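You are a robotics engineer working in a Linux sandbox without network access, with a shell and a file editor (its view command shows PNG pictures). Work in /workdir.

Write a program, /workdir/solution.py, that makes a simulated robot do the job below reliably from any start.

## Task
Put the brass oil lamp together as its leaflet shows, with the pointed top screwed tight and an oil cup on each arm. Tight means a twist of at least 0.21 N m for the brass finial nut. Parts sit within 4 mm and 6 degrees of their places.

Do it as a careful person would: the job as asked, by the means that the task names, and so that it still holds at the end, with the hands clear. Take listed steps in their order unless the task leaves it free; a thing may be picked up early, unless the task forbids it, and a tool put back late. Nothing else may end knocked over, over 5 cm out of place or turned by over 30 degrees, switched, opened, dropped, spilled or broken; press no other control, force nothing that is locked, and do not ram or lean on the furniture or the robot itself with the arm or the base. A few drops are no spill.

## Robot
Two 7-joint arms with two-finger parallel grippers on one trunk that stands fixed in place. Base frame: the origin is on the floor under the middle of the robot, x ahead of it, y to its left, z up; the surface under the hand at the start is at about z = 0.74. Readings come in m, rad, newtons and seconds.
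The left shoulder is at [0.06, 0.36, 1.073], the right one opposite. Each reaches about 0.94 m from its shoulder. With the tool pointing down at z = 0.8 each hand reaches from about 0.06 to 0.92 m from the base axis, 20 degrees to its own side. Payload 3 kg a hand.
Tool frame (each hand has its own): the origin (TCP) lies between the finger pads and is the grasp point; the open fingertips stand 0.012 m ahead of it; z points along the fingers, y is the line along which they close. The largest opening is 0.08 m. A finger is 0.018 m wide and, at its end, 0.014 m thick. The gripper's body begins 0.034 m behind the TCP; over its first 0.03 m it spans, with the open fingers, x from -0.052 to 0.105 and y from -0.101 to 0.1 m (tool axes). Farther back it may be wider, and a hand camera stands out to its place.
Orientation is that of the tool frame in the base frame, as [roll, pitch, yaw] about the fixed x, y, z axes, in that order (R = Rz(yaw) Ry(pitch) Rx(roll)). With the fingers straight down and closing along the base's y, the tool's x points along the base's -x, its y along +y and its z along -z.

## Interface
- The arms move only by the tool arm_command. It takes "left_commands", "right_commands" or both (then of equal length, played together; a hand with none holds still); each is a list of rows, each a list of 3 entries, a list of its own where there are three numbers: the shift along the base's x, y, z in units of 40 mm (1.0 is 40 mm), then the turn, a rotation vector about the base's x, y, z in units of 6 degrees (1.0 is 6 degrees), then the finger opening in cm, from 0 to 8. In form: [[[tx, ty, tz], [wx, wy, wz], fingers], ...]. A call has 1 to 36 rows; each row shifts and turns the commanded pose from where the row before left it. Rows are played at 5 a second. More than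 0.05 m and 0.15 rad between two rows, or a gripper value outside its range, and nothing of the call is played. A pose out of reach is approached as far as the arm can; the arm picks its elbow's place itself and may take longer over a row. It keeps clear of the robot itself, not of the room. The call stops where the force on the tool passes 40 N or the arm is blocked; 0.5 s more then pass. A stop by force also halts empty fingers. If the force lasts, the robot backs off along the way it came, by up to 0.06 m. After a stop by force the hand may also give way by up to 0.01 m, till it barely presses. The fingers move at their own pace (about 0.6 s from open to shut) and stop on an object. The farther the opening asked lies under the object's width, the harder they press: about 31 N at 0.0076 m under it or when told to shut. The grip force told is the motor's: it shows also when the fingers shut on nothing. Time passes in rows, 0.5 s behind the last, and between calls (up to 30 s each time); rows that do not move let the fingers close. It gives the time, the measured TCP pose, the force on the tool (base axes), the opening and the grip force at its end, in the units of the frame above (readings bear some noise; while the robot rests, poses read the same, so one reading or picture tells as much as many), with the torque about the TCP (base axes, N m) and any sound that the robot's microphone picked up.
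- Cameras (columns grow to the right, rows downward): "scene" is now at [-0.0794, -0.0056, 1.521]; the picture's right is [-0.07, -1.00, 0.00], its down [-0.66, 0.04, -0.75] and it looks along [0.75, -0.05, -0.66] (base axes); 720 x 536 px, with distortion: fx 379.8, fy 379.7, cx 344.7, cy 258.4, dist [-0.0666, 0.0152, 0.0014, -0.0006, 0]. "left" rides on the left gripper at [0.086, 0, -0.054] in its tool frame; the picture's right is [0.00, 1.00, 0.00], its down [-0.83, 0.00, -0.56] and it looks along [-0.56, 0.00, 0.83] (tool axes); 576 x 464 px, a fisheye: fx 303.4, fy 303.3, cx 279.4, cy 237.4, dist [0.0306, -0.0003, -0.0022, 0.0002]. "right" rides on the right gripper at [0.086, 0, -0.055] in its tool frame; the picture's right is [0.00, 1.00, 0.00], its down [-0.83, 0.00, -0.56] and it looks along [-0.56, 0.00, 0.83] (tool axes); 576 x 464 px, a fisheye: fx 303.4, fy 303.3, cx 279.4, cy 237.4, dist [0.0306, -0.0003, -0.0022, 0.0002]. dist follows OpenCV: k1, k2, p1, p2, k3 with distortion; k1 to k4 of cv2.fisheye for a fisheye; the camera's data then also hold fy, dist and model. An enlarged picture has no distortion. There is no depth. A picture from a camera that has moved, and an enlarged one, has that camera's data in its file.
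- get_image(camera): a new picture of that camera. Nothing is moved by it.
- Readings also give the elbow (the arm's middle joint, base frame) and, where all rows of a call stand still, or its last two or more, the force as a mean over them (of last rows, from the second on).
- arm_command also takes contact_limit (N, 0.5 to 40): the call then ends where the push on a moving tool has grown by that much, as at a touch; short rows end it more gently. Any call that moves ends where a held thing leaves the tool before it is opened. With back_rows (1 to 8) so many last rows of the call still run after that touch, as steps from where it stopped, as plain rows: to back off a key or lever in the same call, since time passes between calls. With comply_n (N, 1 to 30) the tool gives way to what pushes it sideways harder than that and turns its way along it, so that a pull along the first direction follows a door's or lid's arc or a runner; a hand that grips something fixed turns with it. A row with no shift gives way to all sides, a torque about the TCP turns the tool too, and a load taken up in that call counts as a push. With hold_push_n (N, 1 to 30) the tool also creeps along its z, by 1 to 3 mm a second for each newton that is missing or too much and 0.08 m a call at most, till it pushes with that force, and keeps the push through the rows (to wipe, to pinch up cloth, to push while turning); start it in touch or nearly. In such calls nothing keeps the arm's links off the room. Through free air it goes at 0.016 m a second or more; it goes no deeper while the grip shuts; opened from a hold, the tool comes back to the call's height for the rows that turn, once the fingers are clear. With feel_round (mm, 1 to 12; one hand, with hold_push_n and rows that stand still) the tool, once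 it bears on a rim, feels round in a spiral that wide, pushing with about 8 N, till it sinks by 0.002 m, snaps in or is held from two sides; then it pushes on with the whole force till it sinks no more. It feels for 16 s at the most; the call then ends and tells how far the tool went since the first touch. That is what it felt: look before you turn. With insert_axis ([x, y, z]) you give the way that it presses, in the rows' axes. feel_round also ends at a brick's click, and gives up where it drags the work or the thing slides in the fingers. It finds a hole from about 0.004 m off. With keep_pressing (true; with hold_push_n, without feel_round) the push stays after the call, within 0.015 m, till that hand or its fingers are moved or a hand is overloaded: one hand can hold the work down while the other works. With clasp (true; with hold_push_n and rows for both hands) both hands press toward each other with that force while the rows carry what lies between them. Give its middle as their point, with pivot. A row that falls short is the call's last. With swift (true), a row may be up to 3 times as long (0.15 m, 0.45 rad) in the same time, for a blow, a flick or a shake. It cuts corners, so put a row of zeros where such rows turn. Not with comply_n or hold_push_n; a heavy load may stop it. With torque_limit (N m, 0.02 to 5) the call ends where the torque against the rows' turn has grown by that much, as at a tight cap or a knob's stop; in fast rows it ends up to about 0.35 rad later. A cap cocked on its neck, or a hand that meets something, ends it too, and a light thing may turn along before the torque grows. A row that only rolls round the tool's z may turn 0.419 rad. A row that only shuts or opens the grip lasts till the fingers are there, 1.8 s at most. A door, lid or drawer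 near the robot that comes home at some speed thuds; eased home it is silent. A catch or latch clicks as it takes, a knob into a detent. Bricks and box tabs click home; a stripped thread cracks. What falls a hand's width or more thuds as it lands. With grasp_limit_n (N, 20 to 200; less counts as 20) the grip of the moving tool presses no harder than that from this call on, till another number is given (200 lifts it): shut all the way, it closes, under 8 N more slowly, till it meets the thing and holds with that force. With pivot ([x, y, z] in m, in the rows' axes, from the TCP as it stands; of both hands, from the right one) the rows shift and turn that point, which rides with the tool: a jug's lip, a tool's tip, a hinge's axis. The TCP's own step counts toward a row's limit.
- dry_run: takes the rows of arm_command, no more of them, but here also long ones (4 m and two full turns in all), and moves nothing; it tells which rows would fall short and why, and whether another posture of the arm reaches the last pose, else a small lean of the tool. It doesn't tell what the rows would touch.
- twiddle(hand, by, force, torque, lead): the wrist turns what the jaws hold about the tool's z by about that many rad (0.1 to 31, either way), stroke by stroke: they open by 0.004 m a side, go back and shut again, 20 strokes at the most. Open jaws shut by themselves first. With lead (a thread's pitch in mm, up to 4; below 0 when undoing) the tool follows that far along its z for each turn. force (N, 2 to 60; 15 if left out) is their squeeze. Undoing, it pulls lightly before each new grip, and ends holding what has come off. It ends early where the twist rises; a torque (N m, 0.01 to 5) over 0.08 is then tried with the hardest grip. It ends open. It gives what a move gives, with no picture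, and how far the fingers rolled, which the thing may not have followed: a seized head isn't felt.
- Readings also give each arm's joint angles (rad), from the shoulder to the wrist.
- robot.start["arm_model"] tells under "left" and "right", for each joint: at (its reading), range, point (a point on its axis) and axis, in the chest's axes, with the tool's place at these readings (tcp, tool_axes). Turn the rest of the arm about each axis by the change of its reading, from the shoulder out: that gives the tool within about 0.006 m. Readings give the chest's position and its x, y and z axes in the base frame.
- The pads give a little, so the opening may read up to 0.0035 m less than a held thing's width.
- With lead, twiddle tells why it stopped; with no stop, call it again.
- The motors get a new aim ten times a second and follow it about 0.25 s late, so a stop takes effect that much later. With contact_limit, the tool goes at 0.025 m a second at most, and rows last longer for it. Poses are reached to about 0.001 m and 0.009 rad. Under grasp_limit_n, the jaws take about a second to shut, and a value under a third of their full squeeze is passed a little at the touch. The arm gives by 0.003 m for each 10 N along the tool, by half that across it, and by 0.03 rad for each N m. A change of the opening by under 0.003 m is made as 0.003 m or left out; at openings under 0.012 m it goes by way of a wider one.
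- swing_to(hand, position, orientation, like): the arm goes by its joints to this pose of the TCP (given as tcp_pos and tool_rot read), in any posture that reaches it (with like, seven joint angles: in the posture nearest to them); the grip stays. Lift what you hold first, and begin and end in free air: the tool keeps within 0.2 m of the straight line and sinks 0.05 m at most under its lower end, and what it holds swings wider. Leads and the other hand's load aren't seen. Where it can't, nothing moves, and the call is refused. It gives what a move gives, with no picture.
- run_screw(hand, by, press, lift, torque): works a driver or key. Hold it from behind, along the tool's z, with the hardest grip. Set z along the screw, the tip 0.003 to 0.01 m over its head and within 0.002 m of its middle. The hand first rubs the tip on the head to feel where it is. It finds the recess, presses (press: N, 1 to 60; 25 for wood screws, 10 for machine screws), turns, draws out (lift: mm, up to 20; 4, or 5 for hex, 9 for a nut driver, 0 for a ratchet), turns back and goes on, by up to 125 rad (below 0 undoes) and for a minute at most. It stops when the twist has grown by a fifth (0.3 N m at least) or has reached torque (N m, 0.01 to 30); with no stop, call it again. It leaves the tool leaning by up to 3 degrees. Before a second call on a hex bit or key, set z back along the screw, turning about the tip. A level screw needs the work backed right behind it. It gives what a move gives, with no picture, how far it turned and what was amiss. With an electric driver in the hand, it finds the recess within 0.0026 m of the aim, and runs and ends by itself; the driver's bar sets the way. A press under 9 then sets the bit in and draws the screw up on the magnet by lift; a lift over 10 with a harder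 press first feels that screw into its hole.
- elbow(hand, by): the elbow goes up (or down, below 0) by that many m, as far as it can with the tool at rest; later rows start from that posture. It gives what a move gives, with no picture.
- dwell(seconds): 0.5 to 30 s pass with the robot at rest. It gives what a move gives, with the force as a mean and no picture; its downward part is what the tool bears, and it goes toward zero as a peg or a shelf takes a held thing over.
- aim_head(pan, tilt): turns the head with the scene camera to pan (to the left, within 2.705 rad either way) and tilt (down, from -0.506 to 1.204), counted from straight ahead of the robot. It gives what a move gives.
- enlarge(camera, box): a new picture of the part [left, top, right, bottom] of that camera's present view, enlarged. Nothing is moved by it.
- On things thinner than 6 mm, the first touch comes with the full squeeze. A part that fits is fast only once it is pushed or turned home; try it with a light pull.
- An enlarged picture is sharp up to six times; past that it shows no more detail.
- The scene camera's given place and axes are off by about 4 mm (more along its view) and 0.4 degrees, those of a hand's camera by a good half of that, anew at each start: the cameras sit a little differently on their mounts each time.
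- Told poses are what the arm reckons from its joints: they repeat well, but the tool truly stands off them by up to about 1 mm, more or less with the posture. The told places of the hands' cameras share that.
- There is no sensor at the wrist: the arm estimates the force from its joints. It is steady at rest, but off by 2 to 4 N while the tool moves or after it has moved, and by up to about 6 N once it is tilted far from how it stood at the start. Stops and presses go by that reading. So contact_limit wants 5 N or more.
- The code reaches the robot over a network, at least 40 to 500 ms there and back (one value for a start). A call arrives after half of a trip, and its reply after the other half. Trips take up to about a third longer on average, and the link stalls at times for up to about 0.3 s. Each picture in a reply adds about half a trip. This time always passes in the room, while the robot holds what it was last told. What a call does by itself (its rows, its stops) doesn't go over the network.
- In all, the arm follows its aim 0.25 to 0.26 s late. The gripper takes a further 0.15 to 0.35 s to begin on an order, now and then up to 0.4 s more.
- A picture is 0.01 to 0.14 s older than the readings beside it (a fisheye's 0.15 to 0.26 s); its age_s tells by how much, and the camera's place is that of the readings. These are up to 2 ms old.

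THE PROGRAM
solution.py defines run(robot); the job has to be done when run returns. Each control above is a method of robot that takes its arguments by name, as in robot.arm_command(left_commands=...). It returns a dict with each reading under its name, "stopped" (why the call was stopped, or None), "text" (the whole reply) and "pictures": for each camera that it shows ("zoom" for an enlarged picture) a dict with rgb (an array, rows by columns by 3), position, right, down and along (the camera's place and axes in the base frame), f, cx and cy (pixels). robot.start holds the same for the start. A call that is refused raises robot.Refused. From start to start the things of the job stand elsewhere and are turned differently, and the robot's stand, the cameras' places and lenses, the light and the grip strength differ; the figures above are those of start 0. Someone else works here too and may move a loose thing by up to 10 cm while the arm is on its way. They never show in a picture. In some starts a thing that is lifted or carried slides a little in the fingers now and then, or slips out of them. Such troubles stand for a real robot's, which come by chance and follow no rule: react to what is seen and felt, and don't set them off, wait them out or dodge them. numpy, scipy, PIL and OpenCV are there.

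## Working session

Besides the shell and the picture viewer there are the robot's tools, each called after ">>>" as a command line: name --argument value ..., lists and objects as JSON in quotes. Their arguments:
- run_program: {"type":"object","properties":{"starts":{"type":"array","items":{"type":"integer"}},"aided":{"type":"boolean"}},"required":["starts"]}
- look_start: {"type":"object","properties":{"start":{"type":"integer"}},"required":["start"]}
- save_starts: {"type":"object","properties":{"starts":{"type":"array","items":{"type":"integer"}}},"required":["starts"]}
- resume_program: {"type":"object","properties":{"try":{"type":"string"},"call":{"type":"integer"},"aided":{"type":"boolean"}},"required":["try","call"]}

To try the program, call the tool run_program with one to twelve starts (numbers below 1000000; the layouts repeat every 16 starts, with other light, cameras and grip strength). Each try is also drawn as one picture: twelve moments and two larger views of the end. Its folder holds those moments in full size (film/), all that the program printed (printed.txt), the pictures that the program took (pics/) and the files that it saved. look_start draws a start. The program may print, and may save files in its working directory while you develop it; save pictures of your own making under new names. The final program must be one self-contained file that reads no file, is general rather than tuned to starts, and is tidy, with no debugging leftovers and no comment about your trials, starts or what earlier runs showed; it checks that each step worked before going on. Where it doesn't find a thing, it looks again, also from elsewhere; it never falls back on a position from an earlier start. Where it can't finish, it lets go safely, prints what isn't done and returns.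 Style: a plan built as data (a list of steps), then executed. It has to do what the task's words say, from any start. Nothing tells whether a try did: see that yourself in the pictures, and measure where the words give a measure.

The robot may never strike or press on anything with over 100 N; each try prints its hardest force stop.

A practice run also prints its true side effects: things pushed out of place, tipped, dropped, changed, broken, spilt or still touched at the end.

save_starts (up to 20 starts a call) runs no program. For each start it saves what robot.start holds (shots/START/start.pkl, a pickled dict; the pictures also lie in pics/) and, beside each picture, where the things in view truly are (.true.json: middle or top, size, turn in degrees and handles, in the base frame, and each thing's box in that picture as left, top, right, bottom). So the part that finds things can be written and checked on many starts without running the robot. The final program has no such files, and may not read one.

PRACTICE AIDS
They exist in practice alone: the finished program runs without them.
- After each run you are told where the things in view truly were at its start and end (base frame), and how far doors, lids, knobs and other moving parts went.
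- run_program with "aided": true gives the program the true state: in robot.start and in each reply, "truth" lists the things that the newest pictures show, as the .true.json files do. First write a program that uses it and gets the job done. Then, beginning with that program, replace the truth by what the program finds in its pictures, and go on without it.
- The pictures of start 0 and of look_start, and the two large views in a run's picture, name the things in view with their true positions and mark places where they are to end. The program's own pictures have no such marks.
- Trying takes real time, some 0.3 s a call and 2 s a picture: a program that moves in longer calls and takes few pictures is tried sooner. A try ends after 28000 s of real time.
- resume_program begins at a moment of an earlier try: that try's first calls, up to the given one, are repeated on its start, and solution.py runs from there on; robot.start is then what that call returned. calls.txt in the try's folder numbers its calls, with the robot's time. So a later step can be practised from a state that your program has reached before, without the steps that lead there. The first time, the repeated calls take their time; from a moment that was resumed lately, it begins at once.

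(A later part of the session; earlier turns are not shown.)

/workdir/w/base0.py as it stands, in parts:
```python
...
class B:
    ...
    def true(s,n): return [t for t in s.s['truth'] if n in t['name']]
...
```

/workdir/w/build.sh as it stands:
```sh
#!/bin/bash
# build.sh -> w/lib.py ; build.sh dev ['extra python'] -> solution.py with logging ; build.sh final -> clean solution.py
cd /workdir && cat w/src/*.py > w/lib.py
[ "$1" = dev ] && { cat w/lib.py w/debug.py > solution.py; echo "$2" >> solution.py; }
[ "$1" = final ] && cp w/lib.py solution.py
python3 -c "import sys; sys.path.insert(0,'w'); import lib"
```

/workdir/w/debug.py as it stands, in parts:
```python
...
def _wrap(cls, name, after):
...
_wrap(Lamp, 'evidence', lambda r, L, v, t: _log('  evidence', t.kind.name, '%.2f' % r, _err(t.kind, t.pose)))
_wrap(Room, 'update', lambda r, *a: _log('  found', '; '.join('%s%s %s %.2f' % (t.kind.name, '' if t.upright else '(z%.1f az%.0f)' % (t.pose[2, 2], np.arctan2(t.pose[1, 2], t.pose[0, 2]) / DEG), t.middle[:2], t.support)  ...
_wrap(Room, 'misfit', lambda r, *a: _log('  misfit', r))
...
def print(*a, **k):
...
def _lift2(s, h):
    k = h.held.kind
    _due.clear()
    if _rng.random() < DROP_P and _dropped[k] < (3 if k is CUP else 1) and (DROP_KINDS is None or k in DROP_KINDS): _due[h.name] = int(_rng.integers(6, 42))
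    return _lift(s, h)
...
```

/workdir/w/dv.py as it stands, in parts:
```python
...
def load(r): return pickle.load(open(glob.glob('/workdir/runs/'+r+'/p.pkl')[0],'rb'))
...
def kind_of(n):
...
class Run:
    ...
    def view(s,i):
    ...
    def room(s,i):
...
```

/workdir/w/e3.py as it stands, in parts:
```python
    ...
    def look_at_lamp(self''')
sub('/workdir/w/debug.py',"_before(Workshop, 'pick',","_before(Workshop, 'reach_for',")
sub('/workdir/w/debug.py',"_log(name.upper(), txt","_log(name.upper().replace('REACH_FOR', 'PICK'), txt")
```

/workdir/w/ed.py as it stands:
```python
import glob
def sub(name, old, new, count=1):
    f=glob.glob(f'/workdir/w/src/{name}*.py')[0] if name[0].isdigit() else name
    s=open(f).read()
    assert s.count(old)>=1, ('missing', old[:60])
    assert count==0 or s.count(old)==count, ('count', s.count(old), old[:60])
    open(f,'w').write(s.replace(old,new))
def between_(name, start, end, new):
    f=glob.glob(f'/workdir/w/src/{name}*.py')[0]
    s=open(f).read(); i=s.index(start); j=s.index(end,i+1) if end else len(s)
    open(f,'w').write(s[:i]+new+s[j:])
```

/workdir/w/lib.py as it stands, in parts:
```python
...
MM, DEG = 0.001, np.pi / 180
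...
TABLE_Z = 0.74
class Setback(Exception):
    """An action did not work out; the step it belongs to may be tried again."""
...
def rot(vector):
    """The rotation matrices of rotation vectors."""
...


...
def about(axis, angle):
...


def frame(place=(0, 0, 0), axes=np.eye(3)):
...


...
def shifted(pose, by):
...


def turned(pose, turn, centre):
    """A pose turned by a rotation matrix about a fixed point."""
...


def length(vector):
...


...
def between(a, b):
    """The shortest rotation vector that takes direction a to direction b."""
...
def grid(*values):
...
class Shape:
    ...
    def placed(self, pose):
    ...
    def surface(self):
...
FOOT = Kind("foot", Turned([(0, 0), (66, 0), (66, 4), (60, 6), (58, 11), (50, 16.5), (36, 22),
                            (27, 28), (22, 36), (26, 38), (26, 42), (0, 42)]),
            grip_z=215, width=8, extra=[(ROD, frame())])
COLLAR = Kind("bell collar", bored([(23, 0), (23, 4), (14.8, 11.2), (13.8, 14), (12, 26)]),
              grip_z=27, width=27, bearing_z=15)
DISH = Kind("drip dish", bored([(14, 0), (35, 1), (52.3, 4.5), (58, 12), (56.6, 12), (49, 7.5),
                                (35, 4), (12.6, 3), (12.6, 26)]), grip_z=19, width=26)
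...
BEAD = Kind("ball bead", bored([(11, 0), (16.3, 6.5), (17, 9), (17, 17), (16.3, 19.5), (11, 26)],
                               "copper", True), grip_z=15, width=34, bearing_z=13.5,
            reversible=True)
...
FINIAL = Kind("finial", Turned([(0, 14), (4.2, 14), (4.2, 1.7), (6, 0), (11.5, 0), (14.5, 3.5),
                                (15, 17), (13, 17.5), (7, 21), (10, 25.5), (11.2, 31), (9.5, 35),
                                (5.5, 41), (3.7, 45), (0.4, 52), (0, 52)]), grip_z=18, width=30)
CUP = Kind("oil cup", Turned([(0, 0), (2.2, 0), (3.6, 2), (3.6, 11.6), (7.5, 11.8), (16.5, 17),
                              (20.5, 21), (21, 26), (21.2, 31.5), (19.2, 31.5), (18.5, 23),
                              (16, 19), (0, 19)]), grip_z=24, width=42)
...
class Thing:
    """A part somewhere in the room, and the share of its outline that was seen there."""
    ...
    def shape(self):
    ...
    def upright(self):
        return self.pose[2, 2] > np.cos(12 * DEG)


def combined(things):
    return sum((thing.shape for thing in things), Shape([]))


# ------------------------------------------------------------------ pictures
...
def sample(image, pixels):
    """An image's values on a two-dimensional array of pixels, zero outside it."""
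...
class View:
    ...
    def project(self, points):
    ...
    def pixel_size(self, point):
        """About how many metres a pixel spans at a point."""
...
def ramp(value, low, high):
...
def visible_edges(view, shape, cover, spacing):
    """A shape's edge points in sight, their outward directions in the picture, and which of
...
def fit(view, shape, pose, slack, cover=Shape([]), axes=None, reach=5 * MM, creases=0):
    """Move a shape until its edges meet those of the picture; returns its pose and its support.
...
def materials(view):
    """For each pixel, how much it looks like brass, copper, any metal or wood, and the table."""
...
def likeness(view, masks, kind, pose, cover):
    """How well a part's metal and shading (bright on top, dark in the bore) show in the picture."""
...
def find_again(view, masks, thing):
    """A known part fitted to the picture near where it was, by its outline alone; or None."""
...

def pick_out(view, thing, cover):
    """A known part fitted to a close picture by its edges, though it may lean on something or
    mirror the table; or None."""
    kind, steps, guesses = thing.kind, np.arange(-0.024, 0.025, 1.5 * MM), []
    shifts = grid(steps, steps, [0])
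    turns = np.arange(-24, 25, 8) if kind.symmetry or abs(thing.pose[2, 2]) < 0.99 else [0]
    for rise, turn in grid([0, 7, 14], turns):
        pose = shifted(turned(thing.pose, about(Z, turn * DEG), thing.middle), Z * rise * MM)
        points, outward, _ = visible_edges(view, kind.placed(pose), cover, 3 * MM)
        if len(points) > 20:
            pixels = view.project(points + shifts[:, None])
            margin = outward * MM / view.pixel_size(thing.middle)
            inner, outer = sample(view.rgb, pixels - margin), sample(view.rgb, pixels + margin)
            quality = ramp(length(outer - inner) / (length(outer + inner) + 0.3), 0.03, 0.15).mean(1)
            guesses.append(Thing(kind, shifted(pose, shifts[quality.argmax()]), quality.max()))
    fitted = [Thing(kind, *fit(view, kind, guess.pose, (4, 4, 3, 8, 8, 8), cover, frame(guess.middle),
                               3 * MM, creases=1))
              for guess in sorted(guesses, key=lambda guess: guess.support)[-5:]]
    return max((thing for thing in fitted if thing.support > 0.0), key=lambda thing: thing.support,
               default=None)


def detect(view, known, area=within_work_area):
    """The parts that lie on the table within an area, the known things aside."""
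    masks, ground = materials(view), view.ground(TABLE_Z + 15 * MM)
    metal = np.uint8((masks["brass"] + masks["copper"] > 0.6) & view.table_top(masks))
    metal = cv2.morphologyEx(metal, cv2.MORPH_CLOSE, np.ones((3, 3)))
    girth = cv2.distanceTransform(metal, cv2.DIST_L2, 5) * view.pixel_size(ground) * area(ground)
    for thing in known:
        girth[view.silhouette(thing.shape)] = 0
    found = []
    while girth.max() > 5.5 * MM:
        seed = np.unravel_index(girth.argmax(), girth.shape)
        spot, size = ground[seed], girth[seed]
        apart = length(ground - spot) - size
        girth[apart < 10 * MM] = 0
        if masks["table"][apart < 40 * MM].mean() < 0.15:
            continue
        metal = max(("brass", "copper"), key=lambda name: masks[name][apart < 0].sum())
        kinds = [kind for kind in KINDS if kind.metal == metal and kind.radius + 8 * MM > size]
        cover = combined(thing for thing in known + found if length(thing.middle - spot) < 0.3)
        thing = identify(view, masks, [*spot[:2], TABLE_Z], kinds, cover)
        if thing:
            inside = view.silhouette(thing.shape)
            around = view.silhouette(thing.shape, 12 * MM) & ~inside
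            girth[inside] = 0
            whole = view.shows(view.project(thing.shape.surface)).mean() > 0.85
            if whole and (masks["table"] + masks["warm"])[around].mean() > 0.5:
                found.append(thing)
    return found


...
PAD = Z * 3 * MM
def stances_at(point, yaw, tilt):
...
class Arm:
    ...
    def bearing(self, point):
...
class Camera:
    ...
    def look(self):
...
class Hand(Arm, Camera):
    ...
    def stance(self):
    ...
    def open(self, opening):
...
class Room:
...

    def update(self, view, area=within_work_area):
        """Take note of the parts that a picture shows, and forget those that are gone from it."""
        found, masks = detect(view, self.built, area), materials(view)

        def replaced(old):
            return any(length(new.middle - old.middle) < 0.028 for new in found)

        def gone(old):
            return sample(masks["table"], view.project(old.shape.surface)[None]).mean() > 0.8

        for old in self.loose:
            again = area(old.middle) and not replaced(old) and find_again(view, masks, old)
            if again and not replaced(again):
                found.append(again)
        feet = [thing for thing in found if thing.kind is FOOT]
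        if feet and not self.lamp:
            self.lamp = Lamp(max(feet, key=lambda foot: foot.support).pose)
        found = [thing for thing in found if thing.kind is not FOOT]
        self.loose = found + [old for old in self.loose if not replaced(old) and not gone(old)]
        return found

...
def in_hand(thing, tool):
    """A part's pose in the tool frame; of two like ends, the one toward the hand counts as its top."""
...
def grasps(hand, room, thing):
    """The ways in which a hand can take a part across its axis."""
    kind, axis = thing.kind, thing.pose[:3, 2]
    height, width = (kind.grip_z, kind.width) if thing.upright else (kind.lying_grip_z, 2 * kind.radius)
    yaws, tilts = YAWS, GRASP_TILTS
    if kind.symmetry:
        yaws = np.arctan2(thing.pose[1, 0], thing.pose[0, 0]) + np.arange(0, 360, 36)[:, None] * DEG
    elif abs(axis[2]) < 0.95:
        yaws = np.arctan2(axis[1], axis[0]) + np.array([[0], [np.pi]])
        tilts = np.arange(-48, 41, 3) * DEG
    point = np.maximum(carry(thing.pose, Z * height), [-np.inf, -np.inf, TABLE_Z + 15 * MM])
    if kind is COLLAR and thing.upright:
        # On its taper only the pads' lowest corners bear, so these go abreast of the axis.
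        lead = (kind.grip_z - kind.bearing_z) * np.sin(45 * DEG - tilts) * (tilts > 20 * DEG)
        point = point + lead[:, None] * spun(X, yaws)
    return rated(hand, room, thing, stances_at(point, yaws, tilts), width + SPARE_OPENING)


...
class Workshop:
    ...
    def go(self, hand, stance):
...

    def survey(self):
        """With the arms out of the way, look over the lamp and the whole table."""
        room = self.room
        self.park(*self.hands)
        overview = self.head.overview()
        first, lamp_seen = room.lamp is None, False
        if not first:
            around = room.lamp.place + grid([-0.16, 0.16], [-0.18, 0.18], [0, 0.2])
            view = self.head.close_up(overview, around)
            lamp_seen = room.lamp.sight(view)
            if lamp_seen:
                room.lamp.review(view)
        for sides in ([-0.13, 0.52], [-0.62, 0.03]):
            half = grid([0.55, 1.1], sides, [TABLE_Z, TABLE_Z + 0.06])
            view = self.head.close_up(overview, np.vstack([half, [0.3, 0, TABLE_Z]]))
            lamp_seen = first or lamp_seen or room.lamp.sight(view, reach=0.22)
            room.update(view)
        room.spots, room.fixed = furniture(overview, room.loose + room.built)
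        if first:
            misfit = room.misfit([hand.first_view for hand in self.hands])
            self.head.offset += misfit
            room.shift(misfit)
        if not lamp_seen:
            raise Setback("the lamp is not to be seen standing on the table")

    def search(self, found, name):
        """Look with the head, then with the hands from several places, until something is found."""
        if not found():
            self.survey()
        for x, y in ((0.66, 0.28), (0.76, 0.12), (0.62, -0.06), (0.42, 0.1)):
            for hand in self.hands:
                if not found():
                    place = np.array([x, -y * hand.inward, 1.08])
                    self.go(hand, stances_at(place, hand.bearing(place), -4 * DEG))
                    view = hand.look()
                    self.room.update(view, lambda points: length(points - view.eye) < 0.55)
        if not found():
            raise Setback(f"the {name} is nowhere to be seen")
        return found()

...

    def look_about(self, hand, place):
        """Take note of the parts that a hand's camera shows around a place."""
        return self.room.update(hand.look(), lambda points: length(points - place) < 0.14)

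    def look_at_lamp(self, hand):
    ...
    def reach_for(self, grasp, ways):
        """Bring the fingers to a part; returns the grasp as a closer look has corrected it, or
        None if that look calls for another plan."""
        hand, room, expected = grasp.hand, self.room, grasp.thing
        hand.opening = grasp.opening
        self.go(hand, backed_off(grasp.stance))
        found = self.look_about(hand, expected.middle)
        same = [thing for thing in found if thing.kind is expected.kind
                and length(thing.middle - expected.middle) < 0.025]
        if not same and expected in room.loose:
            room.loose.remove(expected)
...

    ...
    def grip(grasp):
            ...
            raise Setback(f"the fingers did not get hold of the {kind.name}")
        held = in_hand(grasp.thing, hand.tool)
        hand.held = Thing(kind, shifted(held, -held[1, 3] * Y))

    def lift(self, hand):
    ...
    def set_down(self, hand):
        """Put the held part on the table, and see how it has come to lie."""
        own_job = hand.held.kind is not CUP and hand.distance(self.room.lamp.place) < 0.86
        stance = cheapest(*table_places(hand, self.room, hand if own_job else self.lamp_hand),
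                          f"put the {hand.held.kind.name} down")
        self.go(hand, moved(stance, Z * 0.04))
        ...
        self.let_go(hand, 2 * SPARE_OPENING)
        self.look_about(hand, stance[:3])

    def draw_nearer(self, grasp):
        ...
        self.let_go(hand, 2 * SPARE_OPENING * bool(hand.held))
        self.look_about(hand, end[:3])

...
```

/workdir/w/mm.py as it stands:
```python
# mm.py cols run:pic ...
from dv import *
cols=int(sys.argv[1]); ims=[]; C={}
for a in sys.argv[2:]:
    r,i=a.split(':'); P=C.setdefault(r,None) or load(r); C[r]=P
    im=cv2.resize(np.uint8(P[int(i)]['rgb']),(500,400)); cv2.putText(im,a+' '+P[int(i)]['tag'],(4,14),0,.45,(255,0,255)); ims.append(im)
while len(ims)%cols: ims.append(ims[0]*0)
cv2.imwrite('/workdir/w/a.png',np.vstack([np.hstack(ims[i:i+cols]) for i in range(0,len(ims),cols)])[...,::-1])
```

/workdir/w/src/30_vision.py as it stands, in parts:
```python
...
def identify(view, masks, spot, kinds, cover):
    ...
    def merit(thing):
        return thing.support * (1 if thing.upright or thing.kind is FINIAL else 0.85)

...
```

View /workdir/w/a.png

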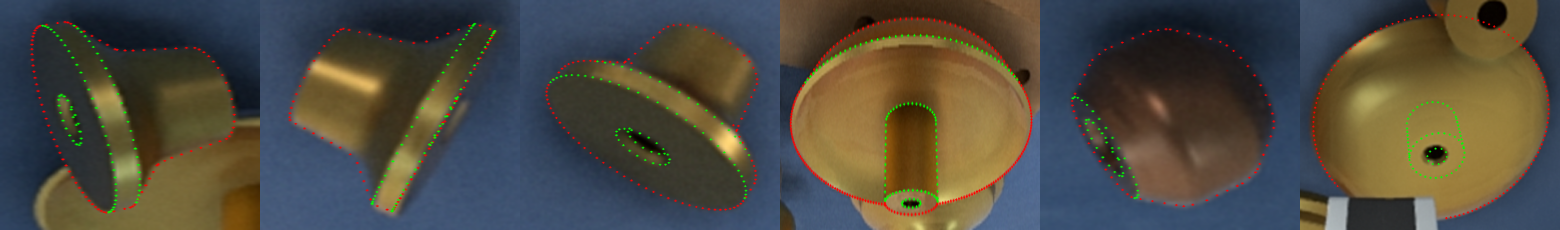

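```bash
cd /workdir/w; cat > e5.py <<'E'
from ed import *
between_('30','def pick_out','def detect','''def pick_out(view, kind, spot, cover):
    """A part of one kind about a spot, found by its edges alone: it may have fallen, lean on
    something or mirror the table."""
    pixel, ray = view.pixel_size(spot), (view.eye - spot) / (view.eye - spot)[2]
    steps = np.arange(-0.024, 0.025, 1.5 * MM)
    shifts, guesses, things = grid(steps, steps, [0]), [], []
    for rest, rise in itertools.product(kind.rests, (0, 7 * MM, 14 * MM)):
        yaws = np.arange(0, 72 if kind.symmetry else 360 if abs(rest[2, 2]) < 0.99 else 1, 9) * DEG
        for pose in frame([*spot[:2], TABLE_Z + rise], about(Z, yaws)) @ rest:
            points, outward, _ = visible_edges(view, kind.placed(pose), cover, 3 * MM)
            if len(points) > 20:
                pixels, margin = view.project(points + shifts[:, None]), outward * max(MM / pixel, 1.2)
                inner, outer = sample(view.rgb, pixels - margin), sample(view.rgb, pixels + margin)
                quality = ramp(length(outer - inner) / (length(outer + inner) + 0.3), 0.03, 0.15).mean(1)
                guesses.append(Thing(kind, shifted(pose, shifts[quality.argmax()]), quality.max()))
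    masks = materials(view)
    for guess in sorted(guesses, key=lambda guess: guess.support)[-8:]:
        pose, support = fit(view, kind, guess.pose, (4, 4, 3, 8, 8, 8), cover, frame(guess.middle),
                            3 * MM, creases=1)
        clearance = kind.placed(pose).surface[:, 2].min() - TABLE_Z
        if support > 0.62 and likeness(view, masks, kind, pose, cover) > 0.6:
            things.append(Thing(kind, shifted(pose, -ray * clearance * (clearance < 4 * MM)), support))
    return max(things, key=lambda thing: thing.support, default=None)


''')
sub('30','''def detect(view, known, area=within_work_area):
    """The parts that lie on the table within an area, the known things aside."""''','''def detect(view, known, area, wanted):
    """The parts on the table within an area, the known aside; a wanted kind is looked for harder."""''')
sub('30','''        if thing:
            inside''','''        sure = thing and (thing.support > 0.6 or (thing.upright and thing.kind is wanted))
        if wanted in kinds and not sure:
            thing = pick_out(view, wanted, spot, cover) or thing
        if thing:
            inside''')
sub('60',"def update(self, view, area=within_work_area):","def update(self, view, area=within_work_area, wanted=None):")
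sub('60',"detect(view, self.built, area)","detect(view, self.built, area, wanted)")
sub('60','''        for old in self.loose:
            again = area(old.middle) and not replaced(old) and find_again(view, masks, old)
            if again and not replaced(again):
                found.append(again)
''','''        for old in self.loose:
            if area(old.middle) and not replaced(old):
                again = find_again(view, masks, old)
                if old.kind is wanted and not (again and again.upright):
                    again = pick_out(view, wanted, old.middle, combined(self.built + found)) or again
                if again and not replaced(again):
                    found.append(again)
''')
sub('80','''    def look_about(self, hand, place):
        """Take note of the parts that a hand's camera shows around a place."""
        return self.room.update(hand.look(), lambda points: length(points - place) < 0.14)
''','''    def look_about(self, hand, place, wanted, radius=0.14):
        """Take note of the parts that a hand's camera shows around a place."""
        return self.room.update(hand.look(), lambda points: length(points - place) < radius, wanted)
''')
sub('80',"self.look_about(hand, expected.middle)","self.look_about(hand, expected.middle, expected.kind)")
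sub('80','''        own_job = hand.held.kind is not CUP and''','''        kind = hand.held.kind
        own_job = kind is not CUP and''')
sub('80','f"put the {hand.held.kind.name} down")','f"put the {kind.name} down")')
sub('80',"self.look_about(hand, stance[:3])","self.look_about(hand, stance[:3], kind)")
sub('80',"self.look_about(hand, end[:3])","self.look_about(hand, end[:3], thing.kind)")
sub('80',"def survey(self):","def survey(self, wanted=None):")
sub('80',"            room.update(view)\n","            room.update(view, wanted=wanted)\n")
between_('80','    def search(','    def look_about','''    def search(self, found, kind):
        """Look with the head, then with the hands from several places, until something is found."""
        wanted = None if kind is FOOT else kind
        if not found():
            self.survey(wanted)
        for x, y in ((0.66, 0.28), (0.76, 0.12), (0.62, -0.06), (0.42, 0.1)):
            for hand in self.hands:
                if not found():
                    place = np.array([x, -y * hand.inward, 1.08])
                    self.go(hand, stances_at(place, hand.bearing(place), -4 * DEG))
                    self.look_about(hand, place, wanted, 0.55)
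        if not found():
            raise Setback(f"the {kind.name} is nowhere to be seen")
        return found()

    def find_foot(self):
        self.search(lambda: self.room.lamp, FOOT)

''')
sub('80','''        held = in_hand(grasp.thing, hand.tool)
''','''        held = in_hand(grasp.thing, hand.tool)
        held = turned(held, rot(between(held[:3, 2], held[:3, 2] * [1, 0, 1])), PAD)
''')
sub('70',"if thing.upright else (kind.lying_grip_z","if axis[2] > 0.75 else (kind.lying_grip_z")
sub('/workdir/w/debug.py',"_wrap(Room, 'update', lambda r, *a:","_wrap(Room, 'update', lambda r, *a, **k:")
E
python3 e5.py; ./build.sh; sed -n '/^def between/,/^def /p' lib.py | head -12; cat > t3.py <<'E'
from dv import *
import time
for r,i,k in (('026_start10',11,COLLAR),('026_start10',14,COLLAR),('026_start200',13,COLLAR),('026_start200',12,COLLAR),('026_start200',8,COLLAR),('026_start201',22,DISH),('026_start201',25,DISH),('024_start10',46,BEAD),('024_start10',44,BEAD),('026_start203',26,DISH),('026_start203',15,DISH),('026_start203',15,CUP),('026_start203',15,COLLAR),('026_start203',16,COLLAR)):
    R=Run(r); v=R.view(i); room=R.room(i); t0=time.time()
    old=[x for x in room.loose if x.kind is k]
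    f=room.update(v,within_work_area if R.P[i]['cam']=='scene' else (lambda p: length(p-old[0].middle)<.14),k)
    T=[t for t in R.P[i]['state']['truth'] if kind_of(t['name']) is k]
    print(r,i,R.P[i]['cam'],k.name,'%.1fs'%(time.time()-t0),[(round(float(n.support),2),min((round(float(length(n.middle-t['centre'])*1000),1),t['tilt']) for t in T),round(float(np.degrees(np.arccos(n.pose[2,2]))))) for n in f if n.kind is k])
E
python3 t3.py; sed -n '/DROPPED ball/,/Next: draw/p' ../runs/026_start6/log.txt | grep -E 'DROPPED|PICK|##|SET_DOWN|shut|load' | cut -c1-130 | awk '!/load/||(n++%9==0)' | head -20
```

```text
def between(a, b):
    """The shortest rotation vector that takes direction a to direction b."""
    normal = np.cross(a, b)
    return unit(normal) * np.arctan2(length(normal), np.sum(a * b, -1))[..., None]


def wrap(angle):
026_start10 11 left bell collar 6.9s [(0.91, (2.9, 115), 115)]
026_start10 14 scene bell collar 7.2s [(0.8, (23.3, 115), 116)]
026_start200 13 left bell collar 10.2s [(0.73, (2.8, 115), 115)]
026_start200 12 left bell collar 17.6s [(0.88, (1.3, 115), 115)]
026_start200 8 scene bell collar 10.3s [(0.55, (8.4, 90), 117)]
026_start201 22 right drip dish 1.7s [(0.87, (1.4, 2), 3)]
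026_start201 25 scene drip dish 3.3s [(0.61, (18.1, 2), 0)]
024_start10 46 left ball bead 4.5s [(0.83, (5.2, 59), 59)]
024_start10 44 scene ball bead 2.6s [(0.68, (2.9, 59), 51)]
026_start203 26 left drip dish 9.6s [(0.35, (0.3, 180), 0)]
026_start203 15 scene drip dish 9.7s []
026_start203 15 scene oil cup 22.6s [(0.49, (14.2, 46), 0), (0.74, (1.3, 0), 0), (0.61, (3.6, 0), 0)]
026_start203 15 scene bell collar 20.8s []
026_start203 16 scene bell collar 15.9s []
 238.8 c95 p23 DROPPED ball bead (0.6730 -0.0785 1.0179 y-60 t26.6)
 238.8 c95 p23 ## Setback: dropped.
 250.4 c104 p27 ## Next: put the ball bead on the rod.
 250.4 c104 p27 PICK ball bead left (0.6256 -0.0382 0.7570 y229 t-45.0) cost 1.9
 267.5 c107 p28 PICK ball bead left (0.6267 -0.0367 0.7569 y202 t-42.0) cost 2.2
 272.1 c109 p29 PICK ball bead right (0.6268 -0.0362 0.7569 y115 t-48.0) cost 0.6
 293.1 c114 p30 PICK ball bead left (0.6270 -0.0369 0.7569 y-129 t-48.0) cost 1.9
 309.5 c118 p31 PICK ball bead right (0.6259 -0.0364 0.7566 y114 t-24.0) cost 0.8
 334.6 c125 p32   shut 0.0326 38.3 [-0.4 -1.5  0.6]
 337.4 c127 p33   load ball bead sup 0.58 padin [-0.2  0.4 12.6] uptilt 26.7 ERR [0.8 0.1 1.6] tt 59
 401.4 c161 p42   load ball bead sup 0.55 padin [-0.3 -0.  12.6] uptilt 29.8 ERR [-0.7 -0.4  0.6] tt 77
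 465.1 c197 p51   load ball bead sup 0.51 padin [-0.2  0.3 12.2] uptilt 29.8 ERR [ 0.4 -1.3  0.8] tt 74
 471.0 c200 p51 ## Setback: the ball bead does not go onto the rod.
 471.0 c200 p51 SET_DOWN 
 499.1 c213 p56 ## Next: put the ball bead on the rod.
 521.2 c217 p57   shut 0.0362 37.7 [ 0.1 -2.5  0. ]
 529.9 c221 p58 PICK ball bead left (0.6150 0.0095 0.7550 y-32 t30.0) cost 0.4
 561.3 c228 p59   shut 0.0313 38.1 [ 2.  -0.6  1. ]
 571.0 c232 p60 PICK ball bead left (0.5292 0.0379 0.7562 y-23 t-12.0) cost 1.0
 580.2 c236 p61 PICK ball bead left (0.5299 0.0378 0.7569 y-70 t-42.0) cost 2.5
```

```bash
cd /workdir/w; cat > e6.py <<'E'
from ed import *
between_('30','''    masks = materials(view)
    for guess in sorted(guesses, key=lambda guess: guess.support)[-8:]''','def detect','''
    def clearance(thing):
        return thing.shape.surface[:, 2].min() - TABLE_Z

    def merit(thing):
        return thing.support - 0.1 * (clearance(thing) > 4 * MM)

    for guess in sorted(guesses, key=merit)[-8:]:
        thing = Thing(kind, *fit(view, kind, guess.pose, (4, 4, 2, 8, 8, 8), cover,
                                 frame(guess.middle), 3 * MM, creases=1))
        if thing.support > 0.62 and likeness(view, masks, kind, thing.pose, cover) > 0.6:
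            thing.pose = shifted(thing.pose, ray * max(-2 * MM - clearance(thing), 0))
            things.append(thing)
    return max(things, key=merit, default=None)


''')
sub('30',"def pick_out(view, kind,","def pick_out(view, masks, kind,")
sub('30',"pick_out(view, wanted,","pick_out(view, masks, wanted,")
sub('60',"pick_out(view, wanted,","pick_out(view, masks, wanted,")
sub('30',"sure = thing and (thing.support > 0.6 or (thing.upright and thing.kind is wanted))","sure = thing and (thing.as_laid_out if thing.kind is wanted else thing.support > 0.55)")
sub('30',"(1 if thing.upright or thing.kind is FINIAL else 0.85)","(1 if thing.as_laid_out else 0.85)")
sub('60',"not (again and again.upright)","not (again and again.as_laid_out)")
sub('20','''        return self.pose[2, 2] > np.cos(12 * DEG)
''','''        return self.pose[2, 2] > np.cos(12 * DEG)

    @property
    def as_laid_out(self):
        """Whether it rests as such a part does unless it has fallen."""
        return self.upright or self.kind is FINIAL
''')
sub('/workdir/w/debug.py',"integers(6, 42)","integers(6, 24)")
E
python3 e6.py; ./build.sh; python3 t3.py | head -9; ./build.sh dev 'TRIES_PER_STEP=3; DROP_P=0.6; DROP_KINDS=[COLLAR,VASE,BEAD,BRACKET,REEL,FINIAL,CUP]'
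```

```text
026_start10 11 left bell collar 7.2s [(0.9, (0.9, 115), 115)]
026_start10 14 scene bell collar 7.4s [(0.79, (1.1, 115), 116)]
026_start200 13 left bell collar 8.6s [(0.73, (1.2, 115), 115)]
026_start200 12 left bell collar 20.3s [(0.88, (1.1, 115), 115)]
026_start200 8 scene bell collar 10.5s [(0.55, (8.4, 90), 117)]
026_start201 22 right drip dish 1.5s [(0.87, (1.4, 2), 3)]
026_start201 25 scene drip dish 3.1s [(0.61, (18.1, 2), 0)]
024_start10 46 left ball bead 4.9s [(0.83, (0.9, 59), 59)]
024_start10 44 scene ball bead 6.7s [(0.75, (3.9, 59), 57)]
```

>>> run_program --starts '[105,10,200,203,206]' --aided true

```text
start 105: the program ran to its end; ended at 721 s after 245 calls; force stops 0; side effects: lamp reel on the floor; picture: runs/027_start105/film.png
truly, at the start (base frame, m): brass lamp foot middle [0.748, 0.014, 0.859], turned -1.0 degrees; brass bell collar middle [0.671, 0.266, 0.753], turned -14.0 degrees; brass drip dish middle [0.787, 0.208, 0.753], turned 168.0 degrees; brass vase stem middle [0.59, 0.161, 0.765], turned -1.0 degrees; copper ball bead middle [0.946, 0.388, 0.753], turned 162.0 degrees; five-armed brass bracket middle [0.747, -0.25, 0.752], turned -179.0 degrees; copper reel stem middle [0.684, 0.396, 0.756], turned -152.0 degrees; brass oil cup middle [0.559, -0.191, 0.755], turned -80.0 degrees; brass oil cup middle [0.574, 0.097, 0.755], turned -78.0 degrees; brass oil cup middle [0.551, -0.274, 0.755], turned 167.0 degrees; brass oil cup middle [0.776, -0.116, 0.755], turned 27.0 degrees; brass oil cup middle [0.697, -0.119, 0.755], turned 110.0 degrees; brass finial nut middle [0.741, 0.317, 0.752], turned 128.0 degrees; drilled cup rail middle [0.62, -0.131, 0.747], turned -90.0 degrees;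 oil lamp leaflet middle [1.047, -0.138, 0.873], turned -75.0 degrees
truly, at the end (base frame, m): brass lamp foot middle [0.699, 0.137, 0.859], turned -4.0 degrees; brass drip dish middle [0.699, 0.137, 0.821], turned 154.0 degrees; brass vase stem middle [0.699, 0.137, 0.859], turned 7.0 degrees; copper ball bead middle [0.699, 0.138, 0.897], turned -143.0 degrees; five-armed brass bracket middle [0.703, 0.133, 0.922], turned -143.0 degrees; copper reel stem middle [0.933, 1.109, 0.014], turned -69.0 degrees; brass oil cup middle [0.559, -0.191, 0.755], turned -80.0 degrees; brass oil cup middle [0.574, 0.097, 0.755], turned -78.0 degrees; brass oil cup middle [0.551, -0.274, 0.755], turned 167.0 degrees; brass oil cup middle [0.776, -0.116, 0.755], turned 27.0 degrees; brass oil cup middle [0.697, -0.119, 0.755], turned 110.0 degrees; brass finial nut middle [0.741, 0.317, 0.752], turned 128.0 degrees; drilled cup rail middle [0.62, -0.131, 0.747], turned -90.0 degrees
DROP ball bead
Setback: dropped.
DROP reel stem
Setback: dropped.
y", line 2097, in run
    try: _run(robot)
         ~~~~^^^^^^^
  File "solution.py", line 2001, in run
    step.action(shop)
    ~~~~~~~~~~~^^^^^^
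  File "solution.py", line 1960, in <lambda>
    return Step(f"put the {kind.name} on the rod", lambda shop: shop.thread(kind),
                                                                ~~~~~~~~~~~^^^^^^
  File "solution.py", line 1836, in thread
    lamp, hand = self.room.lamp, self.fetch(kind, rod_places)
                                 ~~~~~~~~~~^^^^^^^^^^^^^^^^^^
  File "solution.py", line 1666, in fetch
    things, direct, indirect = self.search(lying_about, kind.name), [], []
                               ~~~~~~~~~~~^^^^^^^^^^^^^^^^^^^^^^^^
  File "solution.py", line 1535, in search
    raise Setback(f"the {kind.name} is nowhere to be seen")
                         ^^^^^^^^^
AttributeError: 'str' object has no attribute 'name'

start 10: the program ran to its end; ended at 606 s after 215 calls; force stops 0; side effects: none; picture: runs/027_start10/film.png
truly, at the start (base frame, m): brass lamp foot middle [0.76, -0.094, 0.859], turned -177.0 degrees; brass bell collar middle [0.681, 0.274, 0.753], turned 115.0 degrees; brass drip dish middle [0.848, 0.086, 0.753], turned -94.0 degrees; brass vase stem middle [0.621, 0.055, 0.765], turned 138.0 degrees; copper ball bead middle [0.886, 0.21, 0.753], turned -52.0 degrees; five-armed brass bracket middle [0.854, -0.279, 0.752], turned 78.0 degrees; copper reel stem middle [0.743, 0.178, 0.756], turned 152.0 degrees; brass oil cup middle [0.549, -0.124, 0.755], turned -101.0 degrees; brass oil cup middle [0.543, -0.369, 0.755], turned 65.0 degrees; brass oil cup middle [0.584, -0.529, 0.755], turned 40.0 degrees; brass oil cup middle [0.73, -0.523, 0.755], turned -117.0 degrees; brass oil cup middle [0.691, -0.389, 0.755], turned 174.0 degrees; brass finial nut middle [0.631, 0.168, 0.752], turned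 -150.0 degrees; drilled cup rail middle [0.62, -0.281, 0.747], turned -90.0 degrees
truly, at the end (base frame, m): brass lamp foot middle [0.677, -0.027, 0.859], turned -177.0 degrees; brass drip dish middle [0.678, -0.027, 0.821], turned -129.0 degrees; brass vase stem middle [0.677, -0.026, 0.859], turned 115.0 degrees; copper ball bead middle [0.677, -0.026, 0.897], turned -82.0 degrees; five-armed brass bracket middle [0.905, -0.11, 0.752], turned 54.0 degrees; copper reel stem middle [0.743, 0.178, 0.756], turned 152.0 degrees; brass oil cup middle [0.549, -0.124, 0.755], turned -101.0 degrees; brass oil cup middle [0.543, -0.369, 0.755], turned 65.0 degrees; brass oil cup middle [0.584, -0.529, 0.755], turned 40.0 degrees; brass oil cup middle [0.73, -0.523, 0.755], turned -117.0 degrees; brass oil cup middle [0.691, -0.389, 0.755], turned 174.0 degrees; brass finial nut middle [0.631, 0.168, 0.752], turned -150.0 degrees; drilled cup rail middle [0.62, -0.281, 0.747], turned -90.0 degrees
DROP bell collar
Setback: dropped.
DROP vase stem
Setback: dropped.
DROP bracket
Setback: dropped.
y", line 2097, in run
    try: _run(robot)
         ~~~~^^^^^^^
  File "solution.py", line 2001, in run
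    step.action(shop)
    ~~~~~~~~~~~^^^^^^
  File "solution.py", line 1960, in <lambda>
    return Step(f"put the {kind.name} on the rod", lambda shop: shop.thread(kind),
                                                                ~~~~~~~~~~~^^^^^^
  File "solution.py", line 1836, in thread
    lamp, hand = self.room.lamp, self.fetch(kind, rod_places)
                                 ~~~~~~~~~~^^^^^^^^^^^^^^^^^^
  File "solution.py", line 1666, in fetch
    things, direct, indirect = self.search(lying_about, kind.name), [], []
                               ~~~~~~~~~~~^^^^^^^^^^^^^^^^^^^^^^^^
  File "solution.py", line 1535, in search
    raise Setback(f"the {kind.name} is nowhere to be seen")
                         ^^^^^^^^^
AttributeError: 'str' object has no attribute 'name'

start 200: the program ran to its end; ended at 702 s after 264 calls; force stops 0; side effects: none; picture: runs/027_start200/film.png
truly, at the start (base frame, m): brass lamp foot middle [0.78, -0.029, 0.859], turned 96.0 degrees; brass bell collar middle [0.714, 0.295, 0.753], turned -7.0 degrees; brass drip dish middle [0.904, 0.14, 0.753], turned -168.0 degrees; brass vase stem middle [0.735, 0.194, 0.765], turned 124.0 degrees; copper ball bead middle [0.565, 0.163, 0.753], turned 61.0 degrees; five-armed brass bracket middle [0.754, -0.235, 0.752], turned 36.0 degrees; copper reel stem middle [0.539, -0.002, 0.756], turned -17.0 degrees; brass oil cup middle [0.78, -0.381, 0.755], turned -86.0 degrees; brass oil cup middle [0.633, 0.047, 0.755], turned -113.0 degrees; brass oil cup middle [0.558, -0.425, 0.755], turned 95.0 degrees; brass oil cup middle [0.582, -0.501, 0.755], turned 31.0 degrees; brass oil cup middle [0.688, -0.48, 0.755], turned 99.0 degrees; brass finial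 nut middle [0.763, 0.108, 0.752], turned -109.0 degrees; drilled cup rail middle [0.62, -0.281, 0.747], turned -90.0 degrees
truly, at the end (base frame, m): brass lamp foot middle [0.787, -0.035, 0.859], turned 96.0 degrees; brass bell collar middle [0.787, -0.034, 0.795], turned 36.0 degrees; brass drip dish middle [0.787, -0.035, 0.821], turned 143.0 degrees; brass vase stem middle [0.691, 0.266, 0.765], turned -106.0 degrees; copper ball bead middle [0.565, 0.163, 0.753], turned 61.0 degrees; five-armed brass bracket middle [0.754, -0.235, 0.752], turned 36.0 degrees; copper reel stem middle [0.539, -0.002, 0.756], turned -17.0 degrees; brass oil cup middle [0.78, -0.381, 0.755], turned -86.0 degrees; brass oil cup middle [0.633, 0.047, 0.755], turned -113.0 degrees; brass oil cup middle [0.558, -0.425, 0.755], turned 95.0 degrees; brass oil cup middle [0.582, -0.501, 0.755], turned 31.0 degrees; brass oil cup middle [0.688, -0.48, 0.755], turned 99.0 degrees; brass finial nut middle [0.707, 0.139, 0.752], turned -31.0 degrees
DROP bell collar
Setback: dropped.
DROP vase stem
Setback: dropped.
Setback: the vase stem slipped out of the fingers.
Setback: the vase stem does not go onto the rod.
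Not done: put the vase stem on the rod; put the ball bead on the rod; draw the lamp within easy reach; put the bracket on the rod; put the reel stem on the rod; put the finial on the rod; screw the finial tight; put oil cup 1 on its arm; put oil cup 2 on its arm; put oil cup 3 on its arm; put oil cup 4 on its arm; put oil cup 5 on its arm; stand back and check the lamp.

start 203: the program ran to its end; ended at 1420 s after 486 calls; force stops 0; side effects: lamp cup2 on the floor; picture: runs/027_start203/film.png
truly, at the start (base frame, m): brass lamp foot middle [0.754, 0.064, 0.859], turned 173.0 degrees; brass bell collar middle [0.55, 0.095, 0.753], turned 93.0 degrees; brass drip dish middle [0.918, 0.229, 0.753], turned -106.0 degrees; brass vase stem middle [0.652, 0.179, 0.765], turned -144.0 degrees; copper ball bead middle [0.726, 0.218, 0.753], turned -56.0 degrees; five-armed brass bracket middle [0.739, -0.113, 0.752], turned 3.0 degrees; copper reel stem middle [0.664, 0.296, 0.756], turned -46.0 degrees; brass oil cup middle [0.623, 0.021, 0.758], turned -179.0 degrees; brass oil cup middle [0.638, 0.095, 0.755], turned 12.0 degrees; brass oil cup middle [0.55, 0.003, 0.755], turned -33.0 degrees; brass oil cup middle [0.754, -0.309, 0.755], turned 92.0 degrees; brass oil cup middle [0.543, -0.283, 0.755], turned -67.0 degrees; brass finial nut middle [0.74, 0.428, 0.752], turned -158.0 degrees; drilled cup rail middle [0.626, -0.123, 0.747], turned -89.0 degrees
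truly, at the end (base frame, m): brass lamp foot middle [0.726, 0.16, 0.859], turned 178.0 degrees; brass bell collar middle [0.725, 0.16, 0.795], turned 117.0 degrees; brass drip dish middle [0.726, 0.16, 0.821], turned -130.0 degrees; brass vase stem middle [0.726, 0.161, 0.859], turned -54.0 degrees; copper ball bead middle [0.726, 0.16, 0.897], turned 36.0 degrees; five-armed brass bracket middle [0.72, 0.163, 0.922], turned 69.0 degrees; copper reel stem middle [0.726, 0.161, 0.95], turned -76.0 degrees; brass oil cup middle [0.73, 0.222, 0.926], turned 9.0 degrees; brass oil cup middle [0.76, 0.109, 0.926], turned 27.0 degrees; brass oil cup middle [0.005, -0.291, 0.013], turned 59.0 degrees; brass oil cup middle [0.687, 0.112, 0.926], turned 107.0 degrees; brass oil cup middle [0.668, 0.183, 0.926], turned -22.0 degrees; brass finial nut middle [0.726, 0.16, 0.992], turned 143.0 degrees; drilled cup rail middle [0.671, -0.119, 0.747], turned -73.0 degrees
DROP vase stem
Setback: dropped.
DROP ball bead
Setback: dropped.
DROP bracket
Setback: dropped.
DROP finial
Setback: dropped.
DROP oil cup
Setback: dropped.
DROP oil cup
Setback: dropped.
Setback: the left hand has no free way.
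Setback: the fingers did not get hold of the oil cup.
Traceback (most recent call last):
  File "solution.py", line 2097, in run
    try: _run(robot)
         ~~~~^^^^^^^
  File "solution.py", line 2001, in run
    step.action(shop)
    ~~~~~~~~~~~^^^^^^
  File "solution.py", line 1907, in fit_cup
    room, lamp, hand = self.room, self.room.lamp, self.fetch(CUP, socket_places)
                                                  ~~~~~~~~~~^^^^^^^^^^^^^^^^^^^^
  File "solution.py", line 1666, in fetch
    things, direct, indirect = self.search(lying_about, kind.name), [], []
                               ~~~~~~~~~~~^^^^^^^^^^^^^^^^^^^^^^^^
  File "solution.py", line 1535, in search
    raise Setback(f"the {kind.name} is nowhere to be seen")
                         ^^^^^^^^^
AttributeError: 'str' object has no attribute 'name'

start 206: the program ran to its end; ended at 483 s after 200 calls; force stops 0; side effects: none; picture: runs/027_start206/film.png
truly, at the start (base frame, m): brass lamp foot middle [0.781, -0.105, 0.859], turned 90.0 degrees; brass bell collar middle [0.674, 0.255, 0.753], turned 117.0 degrees; brass drip dish middle [0.655, 0.083, 0.753], turned 87.0 degrees; brass vase stem middle [0.786, 0.008, 0.765], turned -15.0 degrees; copper ball bead middle [0.843, 0.156, 0.753], turned 11.0 degrees; five-armed brass bracket middle [0.745, -0.307, 0.752], turned -95.0 degrees; copper reel stem middle [0.681, -0.157, 0.756], turned 78.0 degrees; brass oil cup middle [0.674, -0.085, 0.755], turned -6.0 degrees; brass oil cup middle [0.604, -0.095, 0.755], turned 74.0 degrees; brass oil cup middle [0.56, -0.281, 0.755], turned -5.0 degrees; brass oil cup middle [0.547, -0.431, 0.755], turned 53.0 degrees; brass oil cup middle [0.793, -0.434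, 0.755], turned -160.0 degrees; brass finial nut middle [0.748, 0.237, 0.752], turned 137.0 degrees; drilled cup rail middle [0.62, -0.331, 0.747], turned -90.0 degrees; oil lamp leaflet middle [1.002, -0.212, 0.873], turned -87.0 degrees
truly, at the end (base frame, m): brass lamp foot middle [0.738, 0.082, 0.859], turned 92.0 degrees; brass bell collar middle [0.739, 0.082, 0.795], turned 100.0 degrees; brass drip dish middle [0.739, 0.082, 0.821], turned 71.0 degrees; brass vase stem middle [0.738, 0.083, 0.859], turned 8.0 degrees; copper ball bead middle [0.738, 0.083, 0.897], turned -16.0 degrees; five-armed brass bracket middle [0.744, 0.084, 0.922], turned -78.0 degrees; copper reel stem middle [0.659, -0.316, 0.754], turned -98.0 degrees; brass oil cup middle [0.674, -0.085, 0.755], turned -6.0 degrees; brass oil cup middle [0.604, -0.095, 0.755], turned 74.0 degrees; brass oil cup middle [0.56, -0.281, 0.755], turned -5.0 degrees; brass oil cup middle [0.547, -0.431, 0.755], turned 53.0 degrees; brass oil cup middle [0.793, -0.434, 0.755], turned -160.0 degrees; brass finial nut middle [0.748, 0.237, 0.752], turned 137.0 degrees
DROP bell collar
Setback: dropped.
DROP ball bead
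Setback: dropped.
DROP reel stem
Setback: dropped.
Setback: the reel stem is out of reach.
Setback: the reel stem is out of reach.
Not done: put the reel stem on the rod; put the finial on the rod; screw the finial tight; put oil cup 1 on its arm; put oil cup 2 on its arm; put oil cup 3 on its arm; put oil cup 4 on its arm; put oil cup 5 on its arm; stand back and check the lamp.
```

```bash
cd /workdir/w; python3 -c "
from ed import *
sub('80','self.search(lying_about, kind.name)','self.search(lying_about, kind)')"; ./build.sh; cat > rail.py <<'E'
from dv import *
for d in sorted(glob.glob('/workdir/runs/%s*'%sys.argv[1])):
    P=load(os.path.basename(d)); last=None
    for i,p in enumerate(P):
        for t in p['state'].get('truth',[]):
            if 'rail' in t['name']:
                c=np.array(t['centre'])
                if last is not None and length(c-last[0])>.002: print(os.path.basename(d),last[1],'->',i,p['tag'],last[0],c,t['yaw'])
                last=c,i
E
python3 rail.py 027; python3 rail.py 024; echo; sed -n '/DROPPED vase/,$p' ../runs/027_start200/log.txt | grep -E 'DROPPED|PICK|##|SET_DOWN|shut|load|TOUCH' | cut -c1-130 | head -24
```

```text
027_start203 91 -> 92 _lift2/lift [ 0.627 -0.123  0.747] [ 0.671 -0.119  0.747] -73.0
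024_start15 62 -> 63 fetch/lift [ 0.632 -0.224  0.747] [ 0.657 -0.224  0.795] -91.0
024_start15 63 -> 64 fit_cup/look_at_lamp [ 0.657 -0.224  0.795] [ 0.651 -0.209  0.747] -90.0

 223.0 c88 p22 DROPPED vase stem (0.8083 0.0443 1.0487 y-44 t33.0)
 223.0 c88 p22 ## Setback: dropped.
 233.8 c97 p26 ## Next: put the vase stem on the rod.
 233.8 c97 p26 PICK vase stem left (0.7985 0.1360 0.7583 y212 t6.0) cost 2.5
 267.4 c102 p27   shut 0.0341 40.9 [-0.6  1.7  0.9]
 269.9 c104 p28   load vase stem sup 0.82 padin [ 0.9  0.2 20.3] uptilt -92.1 ERR [ 0.6 -0.2  0.4] tt 98
 269.9 c104 p28 SET_DOWN 
 283.8 c109 p29 PICK vase stem left (0.6514 0.2249 0.7566 y180 t-45.0) cost 3.0
 312.3 c114 p30   shut 0.0341 41.4 [-1.1 -0.3  2.2]
 314.9 c116 p31   load vase stem sup 0.71 padin [-3.3 -0.  19.2] uptilt 53.6 ERR [-0.3 -0.3 -2.5] tt 98
 427.9 c165 p52 ## Setback: the vase stem slipped out of the fingers.
 433.8 c172 p56 ## Next: put the vase stem on the rod.
 433.8 c172 p56 PICK vase stem left (0.7613 0.1984 0.7583 y187 t12.0) cost 1.9
 471.9 c177 p57   shut 0.0341 40.9 [-0.1  1.3  2.1]
 474.4 c179 p58   load vase stem sup 0.81 padin [ 0.2  0.3 20.1] uptilt -86.3 ERR [ 0.5 -0.7  0.3] tt 98
 474.4 c179 p58 SET_DOWN 
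 490.7 c185 p59 PICK vase stem left (0.6505 0.2252 0.7566 y-180 t-45.0) cost 2.9
 523.2 c191 p60   shut 0.0341 40.9 [-1.3  2.9  2.4]
 525.7 c193 p61   load vase stem sup 0.71 padin [-3.7  0.2 19. ] uptilt 53.9 ERR [-0.4 -0.  -2.7] tt 98
 672.2 c257 p91 ## Setback: the vase stem does not go onto the rod.
 672.2 c257 p91 SET_DOWN 
 689.5 c259 p91   TOUCH l (0.7008 0.2503 0.7670 y-30 t36.1) off [0.8 0.3 2.9] F [0.8 2.9 1.8] gap 0.0338
 701.5 c264 p92 ## Not done: put the vase stem on the rod; put the ball bead on the rod; draw the lamp within easy reach; put the 
```

```bash
cd /workdir/w; python3 mm.py 3 024_start15:62 024_start15:63 024_start15:64 027_start203:90 027_start203:91 027_start203:92; grep -E ' p6[23] ' ../runs/024_start15/log.txt | cut -c1-150;  grep -E ' p9[12] ' ../runs/027_start203/log.txt | cut -c1-150; python3 - <<'E'
import json,glob,os
for i in range(16):
    f=glob.glob(f'/workdir/shots/{i}/**/*scene*.true.json',recursive=True)
    T=json.load(open(f[0])); T=T if isinstance(T,list) else T.get('things',T)
    key=[k for k in ('centre','middle') if k in T[0]][0]
    print(i,[t[key] for t in T if 'oil cup' in t['name'] and t[key][2]>.7565],[t[key] for t in T if 'rail' in t['name']],end=' | ')
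print([t for t in T if 'rail' in t['name']])
E
```

```text
 926.5 c281 p62   found oil cup [ 0.632 -0.223] 0.45
 934.4 c282 p62   move r (0.6316 -0.2437 0.8100 y90 t24.0) off [-0.   0.1  0.1] F [0.2 1.6 0.5] gap 0.0617
 937.8 c283 p62   move r (0.6316 -0.2234 0.7644 y90 t24.0) off [-0.   0.1  0.2] F [-0.3  1.1  1. ] gap 0.0617
 940.4 c284 p62   shut 0.0431 39.2 [-1.   0.7  1.1]
 943.0 c285 p62   move r (0.6567 -0.2232 0.8129 y90 t24.0) off [0.3 0.2 0.4] F [ 0.   0.7 -2.5] gap 0.0431
 943.0 c286 p63   load oil cup sup 0.67 padin [ 0.5  0.  23.4] uptilt 24.3 ERR [-0.8  0.7 -1.5] tt 0
 947.4 c287 p63   move r (0.6800 -0.0984 0.9769 y31 t24.5) off [-0.3  0.1 -0.4] F [-0.1  1.6  0.1] gap 0.0412 q [ 0.6  0.3 -0.2  2.   0.3  0.4 -0.4]
1042.0 c370 p91   found oil cup [0.627 0.022] 0.52; oil cup [0.638 0.095] 0.72; oil cup [0.549 0.003] 0.68
1047.9 c371 p91   move l (0.6373 0.0044 0.8077 y-60 t-24.0) off [ 0.4 -0.3 -0.7] F [ 1.1 -2.4 -0.3] gap 0.0616
1051.1 c372 p91   move l (0.6264 0.0222 0.7626 y-60 t-23.9) off [-0.3 -0.1 -0.1] F [ 0.7 -1.8  0.3] gap 0.0616
1052.7 c373 p91   shut 0.0406 43.4 [ 1.9 -2.3  7.4]
1055.2 c374 p91   move l (0.6511 0.0219 0.8107 y-60 t-23.9) off [-1.6  1.2 -4.2] F [-1.8 -1.  -2.7] gap 0.0406
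1055.2 c375 p92   load oil cup sup 0.72 padin [-1.6  2.3 25.2] uptilt -23.2 ERR [-0.4 -0.3 -0.6] tt 0
1061.2 c376 p92    TXT heard: thud
1062.8 c377 p92 DROPPED oil cup (0.6302 0.0344 0.9485 y-60 t-24.0)
1062.8 c377 p92 SETBACK in follow dropped
1062.8 c377 p92 ## Setback: dropped.
1062.8 c377 p92 STAND_BACK 
1069.3 c379 p92   move l (0.3595 0.5599 1.0803 y30 t0.2) off [-0.5 -0.1  0.3] F [ 0.5 -1.6  0.6] gap 0.0504 q [-0.2 -0.6 -0.4  2.6 -0.2  1.1  0.1]
1070.3 c380 p92    ELBOW left 0.01819269815225865 [-0.3 -0.6 -0.3  2.6 -0.2  1.1  0.1]
1071.6 c381 p92    SWING_TO left  [-0.5 -0.6 -0.1  2.6 -0.   1.1 -0. ]
1071.6 c381 p92 SURVEY 
0 [] [[0.62, -0.231, 0.747]] | 1 [] [[0.62, -0.231, 0.747]] | 2 [[0.814, -0.361, 0.758]] [] | 3 [] [[0.62, -0.231, 0.747]] | 4 [[0.611, -0.168, 0.758]] [[0.611, -0.24, 0.747]] | 5 [] [[0.62, -0.181, 0.747]] | 6 [] [[0.62, -0.281, 0.747]] | 7 [[0.623, -0.202, 0.758]] [[0.623, -0.13, 0.747]] | 8 [] [[0.62, -0.281, 0.747]] | 9 [] [[0.62, -0.131, 0.747]] | 10 [] [[0.62, -0.281, 0.747]] | 11 [[0.623, 0.021, 0.758]] [[0.626, -0.123, 0.747]] | 12 [[0.616, -0.24, 0.758]] [[0.617, -0.168, 0.747]] | 13 [[0.62, -0.262, 0.758]] [[0.62, -0.262, 0.747]] | 14 [] [[0.62, -0.331, 0.747]] | 15 [[0.632, -0.224, 0.758]] [[0.632, -0.224, 0.747]] | [{'name': 'drilled cup rail', 'centre': [0.632, -0.224, 0.747], 'size': [0.332, 0.044, 0.014], 'yaw': -91.0, 'tilt': 0, 'foot_top_z': [0.74, 0.754], 'box': [344, 283, 473, 306]}]
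```

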